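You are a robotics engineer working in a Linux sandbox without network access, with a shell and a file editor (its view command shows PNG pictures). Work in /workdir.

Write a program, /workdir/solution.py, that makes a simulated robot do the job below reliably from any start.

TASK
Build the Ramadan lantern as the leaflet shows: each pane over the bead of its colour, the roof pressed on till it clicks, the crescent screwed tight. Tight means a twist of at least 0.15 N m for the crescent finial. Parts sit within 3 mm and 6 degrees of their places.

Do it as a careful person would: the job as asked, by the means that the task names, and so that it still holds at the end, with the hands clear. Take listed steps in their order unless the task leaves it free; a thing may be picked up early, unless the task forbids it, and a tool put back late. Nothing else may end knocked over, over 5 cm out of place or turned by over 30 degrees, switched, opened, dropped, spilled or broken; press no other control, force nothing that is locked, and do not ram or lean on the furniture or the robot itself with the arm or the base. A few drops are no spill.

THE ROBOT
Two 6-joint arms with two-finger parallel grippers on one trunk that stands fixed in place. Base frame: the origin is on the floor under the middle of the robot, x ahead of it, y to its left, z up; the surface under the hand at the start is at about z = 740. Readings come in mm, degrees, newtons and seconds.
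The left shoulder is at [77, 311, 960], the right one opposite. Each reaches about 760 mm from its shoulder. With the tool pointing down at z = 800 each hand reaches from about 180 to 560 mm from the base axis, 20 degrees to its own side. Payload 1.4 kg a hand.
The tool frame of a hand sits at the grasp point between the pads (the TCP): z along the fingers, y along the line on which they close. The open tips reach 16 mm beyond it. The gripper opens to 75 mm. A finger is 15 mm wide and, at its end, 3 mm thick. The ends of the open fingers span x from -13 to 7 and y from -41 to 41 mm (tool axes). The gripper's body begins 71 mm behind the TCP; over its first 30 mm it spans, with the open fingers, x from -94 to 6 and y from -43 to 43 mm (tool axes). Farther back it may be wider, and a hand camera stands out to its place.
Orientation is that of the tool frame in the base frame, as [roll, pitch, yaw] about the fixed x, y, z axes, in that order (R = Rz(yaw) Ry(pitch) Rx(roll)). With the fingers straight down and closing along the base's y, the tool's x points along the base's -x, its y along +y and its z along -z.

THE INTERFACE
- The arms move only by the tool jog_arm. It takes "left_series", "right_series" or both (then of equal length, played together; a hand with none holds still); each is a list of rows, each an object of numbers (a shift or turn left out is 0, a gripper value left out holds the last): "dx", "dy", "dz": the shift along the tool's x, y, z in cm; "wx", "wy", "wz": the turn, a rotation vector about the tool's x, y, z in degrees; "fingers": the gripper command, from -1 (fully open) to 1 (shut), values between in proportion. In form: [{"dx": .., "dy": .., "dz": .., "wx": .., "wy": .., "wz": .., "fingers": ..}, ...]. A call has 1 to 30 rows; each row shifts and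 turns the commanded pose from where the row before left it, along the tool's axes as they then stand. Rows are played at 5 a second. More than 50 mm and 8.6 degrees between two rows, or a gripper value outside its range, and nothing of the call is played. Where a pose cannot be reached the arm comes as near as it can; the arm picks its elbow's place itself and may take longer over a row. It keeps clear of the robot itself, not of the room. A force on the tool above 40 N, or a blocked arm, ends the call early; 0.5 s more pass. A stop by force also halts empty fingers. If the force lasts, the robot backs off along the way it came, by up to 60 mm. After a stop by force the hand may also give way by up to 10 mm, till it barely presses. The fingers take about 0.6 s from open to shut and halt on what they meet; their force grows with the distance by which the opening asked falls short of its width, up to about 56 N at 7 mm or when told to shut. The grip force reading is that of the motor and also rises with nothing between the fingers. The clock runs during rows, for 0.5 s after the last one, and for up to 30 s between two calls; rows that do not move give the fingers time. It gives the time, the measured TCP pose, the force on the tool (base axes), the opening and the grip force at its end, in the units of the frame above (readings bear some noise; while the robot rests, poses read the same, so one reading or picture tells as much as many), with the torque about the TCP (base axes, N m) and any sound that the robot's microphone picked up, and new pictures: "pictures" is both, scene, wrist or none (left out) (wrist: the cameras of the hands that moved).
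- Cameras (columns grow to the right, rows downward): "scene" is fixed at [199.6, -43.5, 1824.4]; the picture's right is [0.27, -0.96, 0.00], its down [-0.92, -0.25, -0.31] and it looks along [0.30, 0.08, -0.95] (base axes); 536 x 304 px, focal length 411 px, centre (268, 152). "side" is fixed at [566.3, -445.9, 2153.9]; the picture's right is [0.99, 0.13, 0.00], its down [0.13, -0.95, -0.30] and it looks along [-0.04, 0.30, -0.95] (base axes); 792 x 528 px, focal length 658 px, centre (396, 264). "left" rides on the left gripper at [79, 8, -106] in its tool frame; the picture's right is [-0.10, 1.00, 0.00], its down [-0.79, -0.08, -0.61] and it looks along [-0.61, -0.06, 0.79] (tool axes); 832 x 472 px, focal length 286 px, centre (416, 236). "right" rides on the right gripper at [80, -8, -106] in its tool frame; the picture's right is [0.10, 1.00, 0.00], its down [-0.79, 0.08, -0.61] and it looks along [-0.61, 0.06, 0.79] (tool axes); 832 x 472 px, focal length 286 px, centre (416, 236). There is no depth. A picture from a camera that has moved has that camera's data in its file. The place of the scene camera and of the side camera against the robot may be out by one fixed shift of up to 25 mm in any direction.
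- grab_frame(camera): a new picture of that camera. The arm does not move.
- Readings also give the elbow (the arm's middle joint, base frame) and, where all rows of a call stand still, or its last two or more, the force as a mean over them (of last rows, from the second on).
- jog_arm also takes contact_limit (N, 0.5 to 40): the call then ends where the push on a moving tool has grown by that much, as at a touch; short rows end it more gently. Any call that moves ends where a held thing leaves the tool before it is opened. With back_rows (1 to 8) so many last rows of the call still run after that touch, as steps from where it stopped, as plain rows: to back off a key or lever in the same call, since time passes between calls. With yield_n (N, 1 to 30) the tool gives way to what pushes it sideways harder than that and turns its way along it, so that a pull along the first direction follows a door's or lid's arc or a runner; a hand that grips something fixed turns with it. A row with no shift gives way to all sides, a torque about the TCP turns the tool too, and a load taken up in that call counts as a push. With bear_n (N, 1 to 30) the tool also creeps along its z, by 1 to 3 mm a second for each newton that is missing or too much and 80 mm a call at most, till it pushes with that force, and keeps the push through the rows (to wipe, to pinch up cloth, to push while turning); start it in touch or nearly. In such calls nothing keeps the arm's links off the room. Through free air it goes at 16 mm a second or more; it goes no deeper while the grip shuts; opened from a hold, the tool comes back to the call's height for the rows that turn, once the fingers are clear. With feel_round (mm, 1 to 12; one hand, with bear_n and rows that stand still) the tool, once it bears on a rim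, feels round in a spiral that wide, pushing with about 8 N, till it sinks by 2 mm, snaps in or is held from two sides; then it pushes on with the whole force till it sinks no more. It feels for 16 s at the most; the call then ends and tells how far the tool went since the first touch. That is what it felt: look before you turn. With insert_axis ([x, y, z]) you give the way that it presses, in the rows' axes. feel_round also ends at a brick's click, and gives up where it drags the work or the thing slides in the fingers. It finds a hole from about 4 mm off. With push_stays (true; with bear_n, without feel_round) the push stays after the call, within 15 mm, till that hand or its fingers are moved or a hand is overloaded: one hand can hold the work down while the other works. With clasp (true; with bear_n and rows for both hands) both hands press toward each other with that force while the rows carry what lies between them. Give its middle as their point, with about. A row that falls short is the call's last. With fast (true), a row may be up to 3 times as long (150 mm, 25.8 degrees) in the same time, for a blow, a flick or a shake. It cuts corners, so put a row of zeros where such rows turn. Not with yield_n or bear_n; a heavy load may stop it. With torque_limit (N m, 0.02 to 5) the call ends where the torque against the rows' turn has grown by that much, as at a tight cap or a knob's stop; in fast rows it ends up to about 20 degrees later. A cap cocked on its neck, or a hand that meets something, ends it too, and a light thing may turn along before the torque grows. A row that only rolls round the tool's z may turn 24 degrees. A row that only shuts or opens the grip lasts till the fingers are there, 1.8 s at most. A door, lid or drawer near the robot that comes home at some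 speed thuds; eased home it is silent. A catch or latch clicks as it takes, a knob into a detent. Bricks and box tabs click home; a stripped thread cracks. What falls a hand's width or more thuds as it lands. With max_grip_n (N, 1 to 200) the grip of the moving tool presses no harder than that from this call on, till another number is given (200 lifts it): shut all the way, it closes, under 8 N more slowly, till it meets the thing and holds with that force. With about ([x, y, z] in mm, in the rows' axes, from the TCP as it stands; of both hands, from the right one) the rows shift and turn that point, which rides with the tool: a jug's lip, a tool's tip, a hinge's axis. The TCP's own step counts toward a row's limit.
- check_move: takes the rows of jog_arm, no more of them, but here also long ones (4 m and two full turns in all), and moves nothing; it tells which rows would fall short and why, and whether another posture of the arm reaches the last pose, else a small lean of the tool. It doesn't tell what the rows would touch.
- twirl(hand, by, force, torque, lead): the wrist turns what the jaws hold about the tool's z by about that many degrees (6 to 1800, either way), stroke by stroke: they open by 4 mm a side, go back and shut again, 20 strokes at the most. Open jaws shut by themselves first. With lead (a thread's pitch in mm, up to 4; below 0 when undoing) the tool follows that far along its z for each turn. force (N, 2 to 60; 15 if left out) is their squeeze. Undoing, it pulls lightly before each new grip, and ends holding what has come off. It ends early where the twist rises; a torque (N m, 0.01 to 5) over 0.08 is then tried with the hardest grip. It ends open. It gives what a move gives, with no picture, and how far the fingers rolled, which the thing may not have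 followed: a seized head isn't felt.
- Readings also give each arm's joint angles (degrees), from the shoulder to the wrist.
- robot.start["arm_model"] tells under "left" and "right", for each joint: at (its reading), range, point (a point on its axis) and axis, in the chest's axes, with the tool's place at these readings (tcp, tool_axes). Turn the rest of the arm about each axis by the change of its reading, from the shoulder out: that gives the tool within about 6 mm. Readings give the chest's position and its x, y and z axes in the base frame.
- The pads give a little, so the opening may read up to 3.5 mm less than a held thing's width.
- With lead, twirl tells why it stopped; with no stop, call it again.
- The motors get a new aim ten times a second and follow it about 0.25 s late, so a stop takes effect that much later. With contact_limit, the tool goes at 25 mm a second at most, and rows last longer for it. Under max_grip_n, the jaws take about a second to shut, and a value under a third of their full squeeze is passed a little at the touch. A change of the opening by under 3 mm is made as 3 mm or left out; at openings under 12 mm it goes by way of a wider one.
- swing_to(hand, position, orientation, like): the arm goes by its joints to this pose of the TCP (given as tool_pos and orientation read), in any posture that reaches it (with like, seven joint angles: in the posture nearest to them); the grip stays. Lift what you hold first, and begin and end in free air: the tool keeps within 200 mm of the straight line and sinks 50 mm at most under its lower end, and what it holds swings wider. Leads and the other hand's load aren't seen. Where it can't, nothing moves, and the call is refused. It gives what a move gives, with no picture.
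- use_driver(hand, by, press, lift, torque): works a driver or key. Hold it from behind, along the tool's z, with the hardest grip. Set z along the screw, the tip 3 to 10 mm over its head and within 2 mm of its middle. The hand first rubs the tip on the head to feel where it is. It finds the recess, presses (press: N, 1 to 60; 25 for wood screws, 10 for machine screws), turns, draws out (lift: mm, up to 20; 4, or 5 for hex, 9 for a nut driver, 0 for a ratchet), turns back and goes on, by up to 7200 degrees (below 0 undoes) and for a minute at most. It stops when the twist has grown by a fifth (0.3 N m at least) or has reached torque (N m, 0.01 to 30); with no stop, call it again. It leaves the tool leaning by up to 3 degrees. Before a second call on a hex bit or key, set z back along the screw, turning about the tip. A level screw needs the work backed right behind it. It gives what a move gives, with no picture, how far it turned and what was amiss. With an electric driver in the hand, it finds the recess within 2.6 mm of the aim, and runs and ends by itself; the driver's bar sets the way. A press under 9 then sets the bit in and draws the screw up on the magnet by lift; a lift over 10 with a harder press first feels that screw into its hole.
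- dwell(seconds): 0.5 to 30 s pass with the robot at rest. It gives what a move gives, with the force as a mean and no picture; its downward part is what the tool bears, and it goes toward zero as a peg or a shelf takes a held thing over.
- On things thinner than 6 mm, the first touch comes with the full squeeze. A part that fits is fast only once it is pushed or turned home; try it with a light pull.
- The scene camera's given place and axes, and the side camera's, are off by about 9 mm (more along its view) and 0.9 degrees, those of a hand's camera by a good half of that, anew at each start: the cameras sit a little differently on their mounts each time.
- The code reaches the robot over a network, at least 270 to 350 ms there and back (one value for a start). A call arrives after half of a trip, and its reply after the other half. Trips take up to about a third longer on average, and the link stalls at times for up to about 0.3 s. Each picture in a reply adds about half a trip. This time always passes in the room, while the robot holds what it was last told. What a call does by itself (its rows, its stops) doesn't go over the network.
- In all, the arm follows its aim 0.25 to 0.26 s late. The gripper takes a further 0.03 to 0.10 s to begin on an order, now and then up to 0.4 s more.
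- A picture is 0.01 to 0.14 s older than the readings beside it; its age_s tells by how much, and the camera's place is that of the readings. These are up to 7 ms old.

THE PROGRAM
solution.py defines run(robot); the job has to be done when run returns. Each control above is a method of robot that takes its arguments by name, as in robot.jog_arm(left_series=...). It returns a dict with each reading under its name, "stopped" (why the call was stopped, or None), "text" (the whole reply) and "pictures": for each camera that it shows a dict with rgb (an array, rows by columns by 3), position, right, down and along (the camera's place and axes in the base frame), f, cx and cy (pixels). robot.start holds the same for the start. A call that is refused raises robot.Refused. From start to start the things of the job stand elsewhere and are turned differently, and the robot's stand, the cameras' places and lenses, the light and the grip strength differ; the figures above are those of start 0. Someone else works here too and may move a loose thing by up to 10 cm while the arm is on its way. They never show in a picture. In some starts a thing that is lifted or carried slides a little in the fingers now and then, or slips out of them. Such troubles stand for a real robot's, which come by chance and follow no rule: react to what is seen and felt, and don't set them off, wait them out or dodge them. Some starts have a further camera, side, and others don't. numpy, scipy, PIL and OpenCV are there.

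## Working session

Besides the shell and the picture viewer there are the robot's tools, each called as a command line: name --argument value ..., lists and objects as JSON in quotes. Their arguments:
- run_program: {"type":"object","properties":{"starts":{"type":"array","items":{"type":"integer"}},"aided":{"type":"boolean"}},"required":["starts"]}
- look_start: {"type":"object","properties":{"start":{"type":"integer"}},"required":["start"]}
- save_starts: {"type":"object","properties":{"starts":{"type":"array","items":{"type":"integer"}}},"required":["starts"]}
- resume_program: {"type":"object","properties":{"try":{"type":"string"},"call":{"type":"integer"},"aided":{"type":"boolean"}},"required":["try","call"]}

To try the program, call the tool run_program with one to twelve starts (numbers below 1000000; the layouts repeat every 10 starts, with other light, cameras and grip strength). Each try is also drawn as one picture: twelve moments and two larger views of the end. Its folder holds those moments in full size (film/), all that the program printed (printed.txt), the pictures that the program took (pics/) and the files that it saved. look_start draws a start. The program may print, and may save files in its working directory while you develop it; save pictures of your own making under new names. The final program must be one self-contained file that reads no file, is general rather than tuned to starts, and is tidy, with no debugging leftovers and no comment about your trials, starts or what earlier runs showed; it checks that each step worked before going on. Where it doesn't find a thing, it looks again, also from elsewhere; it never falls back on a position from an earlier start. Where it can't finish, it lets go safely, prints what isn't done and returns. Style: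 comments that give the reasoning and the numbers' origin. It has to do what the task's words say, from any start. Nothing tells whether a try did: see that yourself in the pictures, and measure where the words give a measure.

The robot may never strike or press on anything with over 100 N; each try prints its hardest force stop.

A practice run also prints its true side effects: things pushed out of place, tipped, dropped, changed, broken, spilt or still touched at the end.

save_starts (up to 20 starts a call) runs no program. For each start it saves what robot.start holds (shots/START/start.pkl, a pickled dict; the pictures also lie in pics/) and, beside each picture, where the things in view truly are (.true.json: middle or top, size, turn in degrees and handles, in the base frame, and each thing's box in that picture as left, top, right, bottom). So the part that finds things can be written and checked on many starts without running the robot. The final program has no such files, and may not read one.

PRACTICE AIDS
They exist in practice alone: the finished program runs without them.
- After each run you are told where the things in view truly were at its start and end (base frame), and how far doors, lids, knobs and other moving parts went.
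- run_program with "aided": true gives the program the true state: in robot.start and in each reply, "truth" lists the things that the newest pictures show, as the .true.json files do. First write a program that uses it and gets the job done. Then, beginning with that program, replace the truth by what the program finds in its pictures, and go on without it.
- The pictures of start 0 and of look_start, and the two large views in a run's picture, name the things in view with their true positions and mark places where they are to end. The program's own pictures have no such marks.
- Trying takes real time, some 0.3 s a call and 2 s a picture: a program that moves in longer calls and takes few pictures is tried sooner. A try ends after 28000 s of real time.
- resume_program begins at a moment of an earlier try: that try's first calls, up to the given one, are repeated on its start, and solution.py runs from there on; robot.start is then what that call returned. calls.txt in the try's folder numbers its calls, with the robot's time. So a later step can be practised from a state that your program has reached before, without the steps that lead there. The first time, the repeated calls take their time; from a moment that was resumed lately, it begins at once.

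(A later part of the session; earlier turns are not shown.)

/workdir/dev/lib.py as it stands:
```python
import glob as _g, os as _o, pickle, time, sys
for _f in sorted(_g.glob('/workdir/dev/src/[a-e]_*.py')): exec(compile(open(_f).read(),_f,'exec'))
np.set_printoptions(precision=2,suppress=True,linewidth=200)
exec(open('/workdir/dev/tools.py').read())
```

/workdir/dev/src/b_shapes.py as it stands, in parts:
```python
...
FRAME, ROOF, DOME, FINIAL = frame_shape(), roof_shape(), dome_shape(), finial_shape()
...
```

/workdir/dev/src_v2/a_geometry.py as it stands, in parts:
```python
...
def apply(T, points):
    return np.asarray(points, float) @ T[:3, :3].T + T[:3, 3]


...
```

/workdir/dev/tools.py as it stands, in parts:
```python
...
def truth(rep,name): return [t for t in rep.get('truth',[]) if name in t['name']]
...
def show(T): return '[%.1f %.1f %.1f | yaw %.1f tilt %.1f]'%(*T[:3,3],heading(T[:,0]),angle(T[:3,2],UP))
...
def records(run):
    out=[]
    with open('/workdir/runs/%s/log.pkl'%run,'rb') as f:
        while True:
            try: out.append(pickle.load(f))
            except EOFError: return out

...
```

View /workdir/pics/m.png

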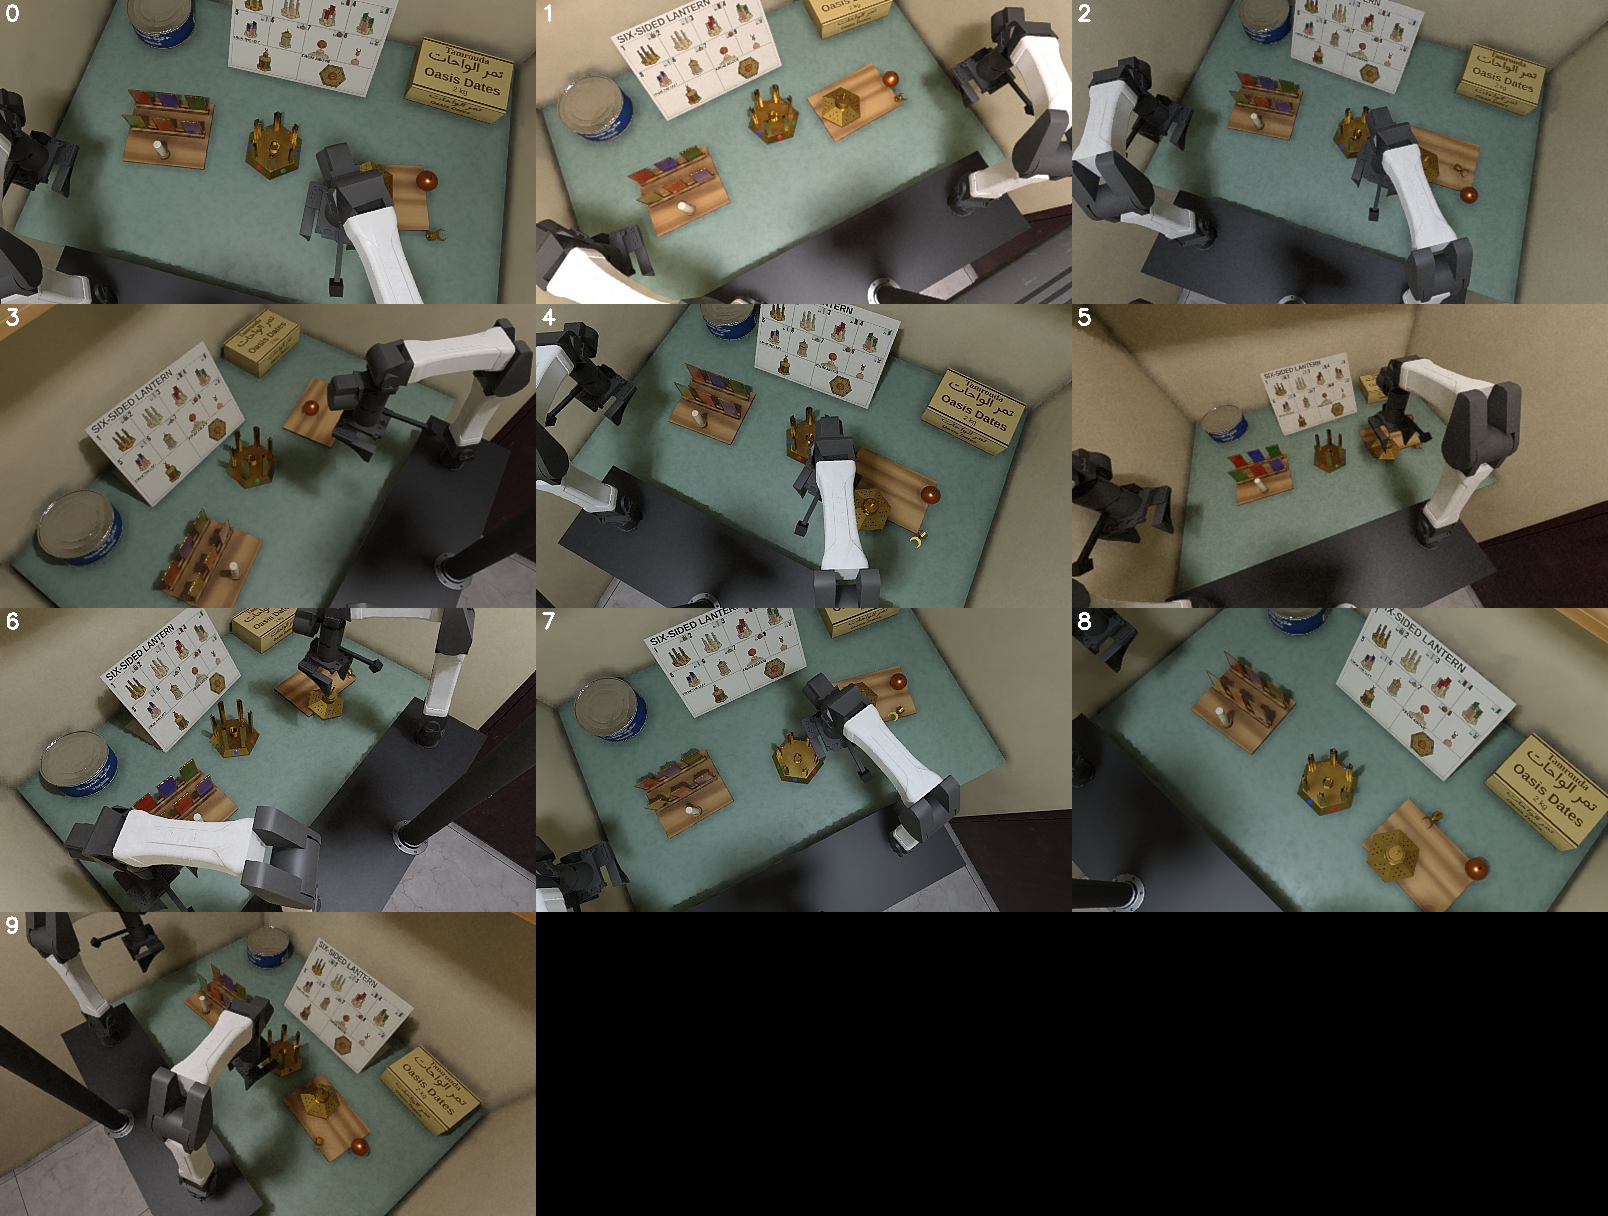

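```bash
cd /workdir/dev; cat f6.py; python - <<'E'
from lib import *
R=records('027_start127')
for r in R:
    if r['kind']=='call' and r['rep'].get('truth') and (r['call'] in (324,327) or 338<=r['call']<=413 or 500<r['call']<531):
        t=truth(r['rep'],'finial'); d=truth(r['rep'],'dome')
        F=[f for f in R if f['kind']=='fit' and f['call']==r['call'] and f['name']=='finial']
        L=[f for f in R if f['kind']=='fit' and f['call']==r['call'] and f['name']=='frame']
        f=F[0] if F else None
        print(r['call'],t and (t[0]['centre'],t[0]['yaw'],t[0]['tilt']),d and d[0]['centre'], f and apply(f['pose'],FINIAL.middle), f and show(f['pose'])[-20:], L and (L[-1]['count'],round(L[-1]['score'],2),apply(L[-1]['pose'],[0,0,232])))
E
```

```text
from lib import *
import re
# measured vs true: held part against the lantern, in the camera's horizontal axes (along view, across, up)
for run in sys.argv[1:]:
    R=records(run); calls={r['call']:r for r in R if r['kind']=='call'}
    fits={}
    for r in R:
        if r['kind']=='fit': fits.setdefault(r['call'],[]).append(r)
    ent=[int(l.split()[0][1:]) for l in open('/workdir/runs/%s/out.txt'%run) if ' enter ' in l]
    last=None
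    for c in ent:
        F=fits[c]; fr=best_fit([Fit(r['pose'],r['score'],r['count'],0) for r in F if r['name']=='frame'])
        H=[r for r in F if r['name']!='frame']; h=max(H,key=lambda r:r['score']+(.05 if r is H[0] else 0)); name=h['name']
        tr=calls[c]['rep']['truth']; tf=[t for t in tr if 'frame' in t['name']]
        hz={'candle':42,'roof':56,'dome':21,'finial':27}.get(name,51); mid=apply(h['pose'],[0,0,hz])
        tp=[t for t in tr if name.split()[0] in t['name'] and name.split()[-1] in t['name'] and 'board' not in t['name']]
        if not tf or not tp: continue
        tp=min(tp,key=lambda t:norm(np.array(t['centre'])-mid))
        d=(mid-apply(fr.pose,[0,0,64]))-(np.array(tp['centre'])-tf[0]['centre'])
        A=rz(heading(h['camera'][:3,2]))[:3,:3]
        key=(name,tp['name'])
        print(c,name,'cnt',fr.count,'err(along,across,up)',np.round(d@A,1),'frame off',np.round((apply(fr.pose,[0,0,64])-tf[0]['centre'])@A,1),'pos',np.round((mid-fr.pose[:3,3])@A),'tilt',round(angle(h['pose'][:3,2],fr.pose[:3,2]),1),tp['tilt'])
324 ([410.0, -514.0, 761.0], -166.0, 106) [304.0, 3.0, 937.0] [ 416.63 -517.73  757.1 ] w -165.9 tilt 108.6] []
327 ([410.0, -514.0, 761.0], -166.0, 106) [304.0, 3.0, 937.0] [ 415.08 -517.57  760.59] w -165.2 tilt 106.0] []
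338 ([309.0, 2.0, 1014.0], -152.0, 2) [304.0, 3.0, 937.0] [ 310.9     2.63 1016.62] yaw -155.8 tilt 1.1] []
339 ([379.0, 41.0, 1054.0], -153.0, 2) [304.0, 3.0, 937.0] [ 380.82   41.94 1056.75] yaw -156.3 tilt 1.8] (122, 0.75, array([305.94,   5.43, 973.43]))
340 ([306.0, 10.0, 1013.0], -150.0, 4) [304.0, 3.0, 937.0] [ 308.01   10.52 1015.69] yaw -154.5 tilt 2.0] (27, 0.75, array([305.11,   5.63, 971.94]))
341 ([301.0, 7.0, 1001.0], -150.0, 2) [304.0, 3.0, 937.0] [ 304.83    6.44 1003.22] yaw -155.2 tilt 0.9] []
342 ([306.0, 9.0, 1001.0], -150.0, 2) [304.0, 3.0, 937.0] None None []
343 ([305.0, 9.0, 1001.0], -150.0, 2) [304.0, 3.0, 937.0] None None []
344 ([306.0, 10.0, 999.0], -150.0, 1) [304.0, 3.0, 937.0] None None []
345 ([305.0, 9.0, 999.0], -150.0, 1) [304.0, 3.0, 937.0] None None []
346 ([307.0, 10.0, 999.0], -150.0, 1) [304.0, 3.0, 937.0] None None []
347 ([307.0, 10.0, 999.0], -150.0, 1) [304.0, 3.0, 937.0] None None []
348 ([307.0, 10.0, 999.0], -150.0, 1) [304.0, 3.0, 937.0] [ 308.55   10.5  1001.14] yaw -154.8 tilt 1.3] []
349 ([306.0, 10.0, 1002.0], -151.0, 1) [304.0, 3.0, 937.0] [ 307.23   10.49 1004.4 ] yaw -155.9 tilt 0.3] []
350 ([305.0, 10.0, 999.0], -151.0, 2) [304.0, 3.0, 937.0] None None []
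351 ([305.0, 10.0, 999.0], -151.0, 2) [304.0, 3.0, 937.0] None None []
352 ([305.0, 10.0, 999.0], -151.0, 2) [304.0, 3.0, 937.0] None None []
353 ([306.0, 10.0, 999.0], -151.0, 2) [304.0, 3.0, 937.0] None None []
354 ([306.0, 10.0, 999.0], -151.0, 2) [304.0, 3.0, 937.0] [ 308.41    9.56 1000.91] yaw -155.8 tilt 1.6] []
355 ([305.0, 11.0, 1001.0], -151.0, 2) [304.0, 3.0, 937.0] [ 306.79   11.5  1003.94] yaw -156.3 tilt 0.5] (19, 0.57, array([310.32,   7.21, 971.74]))
356 ([304.0, 11.0, 999.0], -151.0, 2) [304.0, 3.0, 937.0] None None []
357 ([305.0, 12.0, 999.0], -151.0, 2) [304.0, 3.0, 937.0] None None []
358 ([305.0, 12.0, 999.0], -151.0, 2) [304.0, 3.0, 937.0] None None []
359 ([305.0, 11.0, 999.0], -151.0, 2) [304.0, 3.0, 937.0] None None []
360 ([305.0, 11.0, 999.0], -151.0, 2) [304.0, 3.0, 937.0] [ 307.62   11.36 1000.76] yaw -156.1 tilt 1.2] []
361 ([303.0, 10.0, 1000.0], -150.0, 2) [304.0, 3.0, 937.0] [ 306.68    9.18 1003.1 ] yaw -155.8 tilt 0.3] []
362 ([304.0, 10.0, 1002.0], -150.0, 1) [304.0, 3.0, 937.0] None None []
363 ([302.0, 9.0, 1000.0], -150.0, 2) [304.0, 3.0, 937.0] None None []
364 ([304.0, 9.0, 999.0], -150.0, 2) [304.0, 3.0, 937.0] None None []
365 ([305.0, 10.0, 999.0], -151.0, 2) [304.0, 3.0, 937.0] None None []
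366 ([305.0, 9.0, 999.0], -150.0, 2) [304.0, 3.0, 937.0] None None []
367 ([305.0, 9.0, 999.0], -150.0, 2) [304.0, 3.0, 937.0] None None []
368 ([305.0, 9.0, 999.0], -150.0, 2) [304.0, 3.0, 937.0] [ 307.72    9.05 1000.8 ] yaw -155.6 tilt 1.1] []
369 ([304.0, 8.0, 1002.0], -151.0, 1) [304.0, 3.0, 937.0] [ 305.78    9.09 1004.67] yaw -155.8 tilt 0.6] []
370 ([306.0, 9.0, 1002.0], -151.0, 2) [304.0, 3.0, 937.0] None None []
371 ([305.0, 9.0, 1002.0], -151.0, 1) [304.0, 3.0, 937.0] None None []
372 ([305.0, 9.0, 1002.0], -151.0, 1) [304.0, 3.0, 937.0] None None []
373 ([305.0, 9.0, 1002.0], -151.0, 1) [304.0, 3.0, 937.0] None None []
374 ([304.0, 9.0, 1002.0], -151.0, 2) [304.0, 3.0, 937.0] None None []
375 ([305.0, 9.0, 999.0], -151.0, 2) [304.0, 3.0, 937.0] None None []
376 ([304.0, 9.0, 999.0], -151.0, 1) [304.0, 3.0, 937.0] None None []
377 ([304.0, 9.0, 999.0], -151.0, 2) [304.0, 3.0, 937.0] None None []
378 ([304.0, 9.0, 999.0], -151.0, 2) [304.0, 3.0, 937.0] None None []
379 ([304.0, 9.0, 999.0], -151.0, 2) [304.0, 3.0, 937.0] [ 306.65    9.41 1000.92] yaw -155.7 tilt 1.6] []
380 ([306.0, 10.0, 1002.0], -151.0, 2) [304.0, 3.0, 937.0] [ 308.25   10.43 1004.13] yaw -156.0 tilt 0.5] (18, 0.6, array([307.05,   5.86, 971.78]))
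381 ([308.0, 11.0, 1000.0], -151.0, 2) [304.0, 3.0, 937.0] None None []
382 ([308.0, 10.0, 999.0], -151.0, 2) [304.0, 3.0, 937.0] None None []
383 ([306.0, 10.0, 999.0], -151.0, 2) [304.0, 3.0, 937.0] None None []
384 ([307.0, 10.0, 999.0], -151.0, 3) [304.0, 3.0, 937.0] None None []
385 ([307.0, 10.0, 999.0], -151.0, 3) [304.0, 3.0, 937.0] None None []
386 ([307.0, 10.0, 999.0], -151.0, 3) [304.0, 3.0, 937.0] [ 309.56   10.63 1000.86] yaw -155.7 tilt 2.1] []
387 ([304.0, 12.0, 1001.0], -151.0, 1) [304.0, 3.0, 937.0] [ 305.77   12.39 1004.09] yaw -156.3 tilt 0.6] (21, 0.88, array([305.28,   5.47, 972.72]))
388 ([301.0, 9.0, 1004.0], -150.0, 1) [304.0, 3.0, 937.0] [ 304.      8.55 1006.33] yaw -155.8 tilt 0.4] []
389 ([305.0, 12.0, 1001.0], -150.0, 1) [304.0, 3.0, 937.0] None None []
390 ([305.0, 13.0, 999.0], -150.0, 2) [304.0, 3.0, 937.0] None None []
391 ([304.0, 12.0, 999.0], -150.0, 1) [304.0, 3.0, 937.0] None None []
392 ([304.0, 12.0, 999.0], -150.0, 2) [304.0, 3.0, 937.0] None None []
393 ([306.0, 13.0, 999.0], -150.0, 2) [304.0, 3.0, 937.0] None None []
394 ([306.0, 13.0, 999.0], -150.0, 2) [304.0, 3.0, 937.0] [ 308.25   13.59 1000.9 ] yaw -155.1 tilt 1.2] (21, 0.49, array([308.75,   6.18, 971.6 ]))
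395 ([304.0, 7.0, 1001.0], -150.0, 2) [304.0, 3.0, 937.0] [ 307.68    6.41 1003.39] yaw -156.1 tilt 0.1] []
396 ([305.0, 7.0, 1001.0], -151.0, 2) [304.0, 3.0, 937.0] None None []
397 ([305.0, 8.0, 1000.0], -150.0, 2) [304.0, 3.0, 937.0] None None []
398 ([306.0, 8.0, 999.0], -151.0, 2) [304.0, 3.0, 937.0] None None []
399 ([306.0, 8.0, 999.0], -150.0, 2) [304.0, 3.0, 937.0] None None []
400 ([305.0, 7.0, 999.0], -150.0, 2) [304.0, 3.0, 937.0] None None []
401 ([305.0, 7.0, 999.0], -150.0, 2) [304.0, 3.0, 937.0] None None []
402 ([305.0, 7.0, 999.0], -150.0, 2) [304.0, 3.0, 937.0] [ 308.52    6.73 1000.74] yaw -155.8 tilt 1.3] []
403 ([306.0, 8.0, 1000.0], -151.0, 2) [304.0, 3.0, 937.0] [ 307.36    8.67 1002.47] yaw -156.0 tilt 0.8] []
404 ([308.0, 9.0, 1000.0], -151.0, 2) [304.0, 3.0, 937.0] None None []
405 ([307.0, 9.0, 1000.0], -151.0, 2) [304.0, 3.0, 937.0] None None []
406 ([307.0, 9.0, 1000.0], -151.0, 2) [304.0, 3.0, 937.0] None None []
407 ([307.0, 10.0, 1000.0], -151.0, 2) [304.0, 3.0, 937.0] None None []
408 ([305.0, 9.0, 999.0], -151.0, 2) [304.0, 3.0, 937.0] None None []
409 ([306.0, 9.0, 999.0], -150.0, 2) [304.0, 3.0, 937.0] None None []
410 ([307.0, 10.0, 999.0], -151.0, 2) [304.0, 3.0, 937.0] None None []
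411 ([307.0, 10.0, 999.0], -151.0, 2) [304.0, 3.0, 937.0] [ 308.76   10.79 1000.91] yaw -155.9 tilt 0.9] []
412 ([303.0, 9.0, 1001.0], -150.0, 1) [304.0, 3.0, 937.0] [ 304.88    9.77 1003.1 ] yaw -155.6 tilt 0.6] []
413 ([303.0, 9.0, 1001.0], -150.0, 1) [304.0, 3.0, 937.0] None None []
501 ([304.0, 3.0, 991.0], -151.0, 0) [304.0, 3.0, 937.0] None None []
502 ([304.0, 3.0, 991.0], -151.0, 0) [304.0, 3.0, 937.0] None None []
503 ([304.0, 4.0, 991.0], -151.0, 0) [304.0, 3.0, 937.0] None None []
504 ([304.0, 4.0, 991.0], -150.0, 0) [304.0, 3.0, 937.0] None None []
505 ([304.0, 4.0, 991.0], -150.0, 0) [304.0, 3.0, 937.0] [307.56   2.66 993.6 ] yaw -155.6 tilt 1.8] (19, 0.47, array([306.89,   9.1 , 971.11]))
506 ([305.0, 10.0, 1001.0], -151.0, 2) [304.0, 3.0, 937.0] [ 307.24    9.17 1005.06] yaw -156.7 tilt 1.1] []
507 ([305.0, 10.0, 1001.0], -151.0, 2) [304.0, 3.0, 937.0] None None []
508 ([306.0, 10.0, 1031.0], -151.0, 3) [304.0, 3.0, 937.0] None None []
509 ([286.0, -87.0, 915.0], -8.0, 71) [300.0, 8.0, 939.0] None None []
510 ([302.0, 12.0, 1008.0], 91.0, 3) [304.0, 3.0, 938.0] [ 307.73   11.49 1012.67] | yaw 83.7 tilt 1.8] []
511 ([298.0, -65.0, 1049.0], 91.0, 4) [304.0, 3.0, 938.0] [ 305.93  -68.32 1051.07] | yaw 84.6 tilt 1.9] (228, 0.16, array([372.38, -94.84, 977.87]))
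512 ([289.0, 9.0, 1008.0], 90.0, 4) [304.0, 3.0, 938.0] [ 294.97    7.88 1012.55] | yaw 83.6 tilt 2.5] (14, 0.11, array([296.08,   7.2 , 972.13]))
513 ([290.0, 10.0, 997.0], 91.0, 4) [304.0, 3.0, 938.0] [ 294.74    9.59 1001.83] | yaw 83.8 tilt 1.5] (20, 0.3, array([295.13,   7.73, 971.88]))
514 ([289.0, 7.0, 997.0], 91.0, 3) [304.0, 3.0, 938.0] None None []
515 ([289.0, 8.0, 997.0], 91.0, 3) [304.0, 3.0, 938.0] None None []
516 ([289.0, 8.0, 997.0], 91.0, 3) [304.0, 3.0, 938.0] None None []
517 ([290.0, 10.0, 998.0], 91.0, 3) [304.0, 3.0, 938.0] None None []
518 ([290.0, 10.0, 998.0], 91.0, 3) [304.0, 3.0, 938.0] None None []
519 ([290.0, 10.0, 998.0], 91.0, 3) [304.0, 3.0, 938.0] None None []
520 ([289.0, 9.0, 996.0], 91.0, 3) [304.0, 3.0, 938.0] None None []
521 ([289.0, 9.0, 993.0], 91.0, 3) [304.0, 3.0, 938.0] None None []
522 ([289.0, 9.0, 990.0], 91.0, 3) [304.0, 3.0, 938.0] None None []
523 ([289.0, 8.0, 987.0], 90.0, 3) [304.0, 3.0, 938.0] None None []
524 ([289.0, 9.0, 986.0], 90.0, 2) [305.0, 3.0, 938.0] None None []
525 ([289.0, 10.0, 987.0], 91.0, 2) [305.0, 4.0, 938.0] None None []
526 ([289.0, 10.0, 986.0], 91.0, 2) [305.0, 4.0, 938.0] None None []
527 ([289.0, 10.0, 986.0], 91.0, 2) [305.0, 4.0, 938.0] [293.86   9.48 991.45] | yaw 83.5 tilt 3.3] (25, 0.48, array([293.74,   8.67, 973.43]))
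528 ([212.0, 106.0, 768.0], -86.0, 79) [304.0, 3.0, 938.0] None None []
529 ([260.0, 118.0, 751.0], -63.0, 93) [304.0, 3.0, 938.0] None None []
530 ([260.0, 118.0, 751.0], -63.0, 93) [304.0, 3.0, 938.0] [311.49   3.86 988.55] | yaw 92.3 tilt 0.2] (187, 0.85, array([312.55,   2.89, 971.75]))
```

```bash
cd /workdir/runs; grep -h -B6 -A22 "slipped\|STOP" 027_start120/out.txt | cut -c1-170 | head -60; grep -l "slipped\|left the tool\|no longer in" */out.txt; grep -h "STOP" */out.txt | cut -d' ' -f2- | cut -c1-100 | sort | uniq -c
```

```text
#252 plan 69.36 165.0 [-8.16  2.63  1.92 -0.06 -1.59 -2.63]
#253 spot roof 0.96 370 [511.6 -252.8 750.5 | yaw 8.3 tilt 0.7]
#253 plan 69.34 165.0 [ 0.2   0.25 -0.06 -0.05  0.03 -0.23]
#254 spot roof 0.96 362 [511.4 -251.8 750.7 | yaw 8.3 tilt 0.7]
#254 plan 69.35 165.0 [-0.5  -0.36  0.14  0.08  0.03  0.27]
#264 grip -2.54 46.8 [-1.68  1.05 -2.23]
#265 STOP stopped in row 6 (right hand): the held thing left the tool; the commanded pose is now the measured one
roof: stopped in row 6 (right hand): the held thing left the tool; the commanded pose is now the measured one; trying again
#268 spot roof 0.96 410 [499.3 -257.1 749.9 | yaw 4.9 tilt 0.7]
#269 spot roof 0.93 399 [498.6 -256.2 750.3 | yaw 5.2 tilt 0.7]
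#269 plan 69.36 165.0 [-6.43 -1.1   1.53  0.94 -1.61  0.67]
#270 spot roof 0.94 369 [498.3 -253.5 750.7 | yaw 65.2 tilt 0.7]
#270 plan 69.35 165.0 [ 0.11  1.58 -0.05  0.13  0.32  0.21]
#271 spot roof 0.95 361 [498.0 -252.9 750.5 | yaw 5.3 tilt 0.7]
#271 plan 69.35 165.0 [ 0.26 -0.46 -0.07  0.19  0.25  0.14]
#279 grip 0.64 46.6 [0.77 0.89 0.46]
#280 turn 19.37 0
#281 held 0.91 335 True [ 0.57  0.15 -0.45  0.13  0.19  0.12]
#282 held 0.93 334 True [ 0.59  0.13 -0.5   0.16  0.21  0.16]
#282 lantern 0.77 317 [321.7 5.5 735.0 | yaw -21.7 tilt 1.8]
#283 held 0.9 335 True [ 0.58  0.16 -0.48  0.12  0.24  0.09]
#283 follow 0.79 97 [322.2 6.7 739.5 | yaw -23.8 tilt 0.5]
#283 enter 15.83 [ 1.51 -0.31 23.83 -0.77  0.08  1.91]
#284 held 0.89 335 True [ 0.58  0.18 -0.49  0.14  0.25  0.1 ]
#284 follow 0.94 85 [319.7 6.2 740.8 | yaw -22.4 tilt 0.2]
#284 enter 1.17 [ 0.29 -2.26  9.17  0.17  0.76 -1.05]
#293 sunk 0.6 [-0.42 -0.05 -4.4 ]
#294 held 0.89 334 True [ 0.57  0.18 -0.48  0.2   0.22  0.15]
#294 follow 0.92 86 [319.8 5.6 740.2 | yaw -22.4 tilt 0.1]
027_start120/out.txt
      1 STOP stopped in row 24 (right hand): the torque grew by the amount asked; the commanded pose is now 
      1 STOP stopped in row 6 (right hand): the held thing left the tool; the commanded pose is now the meas
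```

```bash
cd /workdir/runs; grep -H "held.*False" 02[3-7]*/out.txt | cut -c1-120; python - <<'E'
import sys; sys.path.insert(0,'/workdir/dev')
from lib import *
R=records('027_start120')
for r in R:
    if r['kind']=='call' and 258<=r['call']<=270:
        rep=r['rep']; t=truth(rep,'lantern roof')
        print(r['call'],r['name'],len(r['args'].get('right_series',[])),rep['time'],rep['right_tool_pos'],rep['right_width'],rep['right_finger_force'],t and (t[0]['centre'],t[0]['tilt']),[l for l in rep['text'].split('\n') if 'heard' in l or 'stop' in l])
E
```

```text
027_start120/out.txt:#38 held 0.84 64 False [ 0. -0.  0.  0.  0.  0.]
027_start120/out.txt:#105 held 0.96 126 False [-0. -0. -0.  0.  0.  0.]
027_start121/out.txt:#48 held 0.78 66 False [0. 0. 0. 0. 0. 0.]
027_start122/out.txt:#44 held 0.79 65 False [-0.  0. -0.  0.  0.  0.]
027_start123/out.txt:#42 held 0.76 63 False [ 0. -0.  0.  0.  0.  0.]
027_start123/out.txt:#357 held 0.81 66 False [ 0. -0.  0.  0.  0.  0.]
027_start125/out.txt:#103 held 0.67 123 False [ 0. -0.  0.  0.  0.  0.]
027_start127/out.txt:#38 held 0.82 65 False [ 0. -0.  0.  0.  0.  0.]
027_start127/out.txt:#417 held 0.59 75 False [-0.  0.  0.  0.  0.  0.]
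027_start127/out.txt:#483 held 0.68 83 False [-0.  0.  0.  0.  0.  0.]
258 jog_arm 2 493.8 [513.7, -247.8, 818.9] 70.1 0.1 ([512.0, -251.0, 808.0], 0) []
259 jog_arm 2 495.0 [514.6, -249.1, 816.5] 70.1 0.0 ([512.0, -251.0, 808.0], 0) []
260 jog_arm 2 496.2 [514.0, -247.3, 815.1] 70.1 0.1 ([512.0, -251.0, 808.0], 0) []
261 jog_arm 2 497.4 [514.0, -248.7, 813.8] 70.1 0.1 ([512.0, -251.0, 808.0], 0) []
262 jog_arm 2 498.7 [514.9, -248.5, 812.8] 70.1 0.1 ([512.0, -251.0, 808.0], 0) []
263 jog_arm 2 499.9 [512.6, -249.6, 807.2] 70.1 0.0 ([512.0, -251.0, 808.0], 0) []
264 jog_arm 1 501.6 [512.9, -249.6, 807.2] 46.8 56.2 ([512.0, -250.0, 808.0], 0) []
265 jog_arm 6 503.6 [512.2, -249.3, 838.8] 8.4 0.0 ([506.0, -250.0, 808.0], 0) ['stopped in row 6 (right hand): the held thing left the tool; the commanded pose is now the measured one']
266 dwell 0 505.9 [512.0, -248.9, 838.3] 4.8 55.4 ([506.0, -250.0, 808.0], 0) []
267 jog_arm 4 507.6 [508.8, -249.5, 857.9] 4.8 56.4 ([501.0, -251.0, 827.0], 1) []
268 jog_arm 7 509.8 [434.6, -257.2, 966.6] 5.8 0.1 ([499.0, -251.0, 808.0], 0) []
269 jog_arm 5 514.7 [493.7, -252.4, 916.7] 5.8 0.1 ([499.0, -251.0, 808.0], 0) []
270 jog_arm 5 518.4 [500.7, -251.6, 858.2] 69.6 0.1 ([499.0, -251.0, 808.0], 0) []
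```

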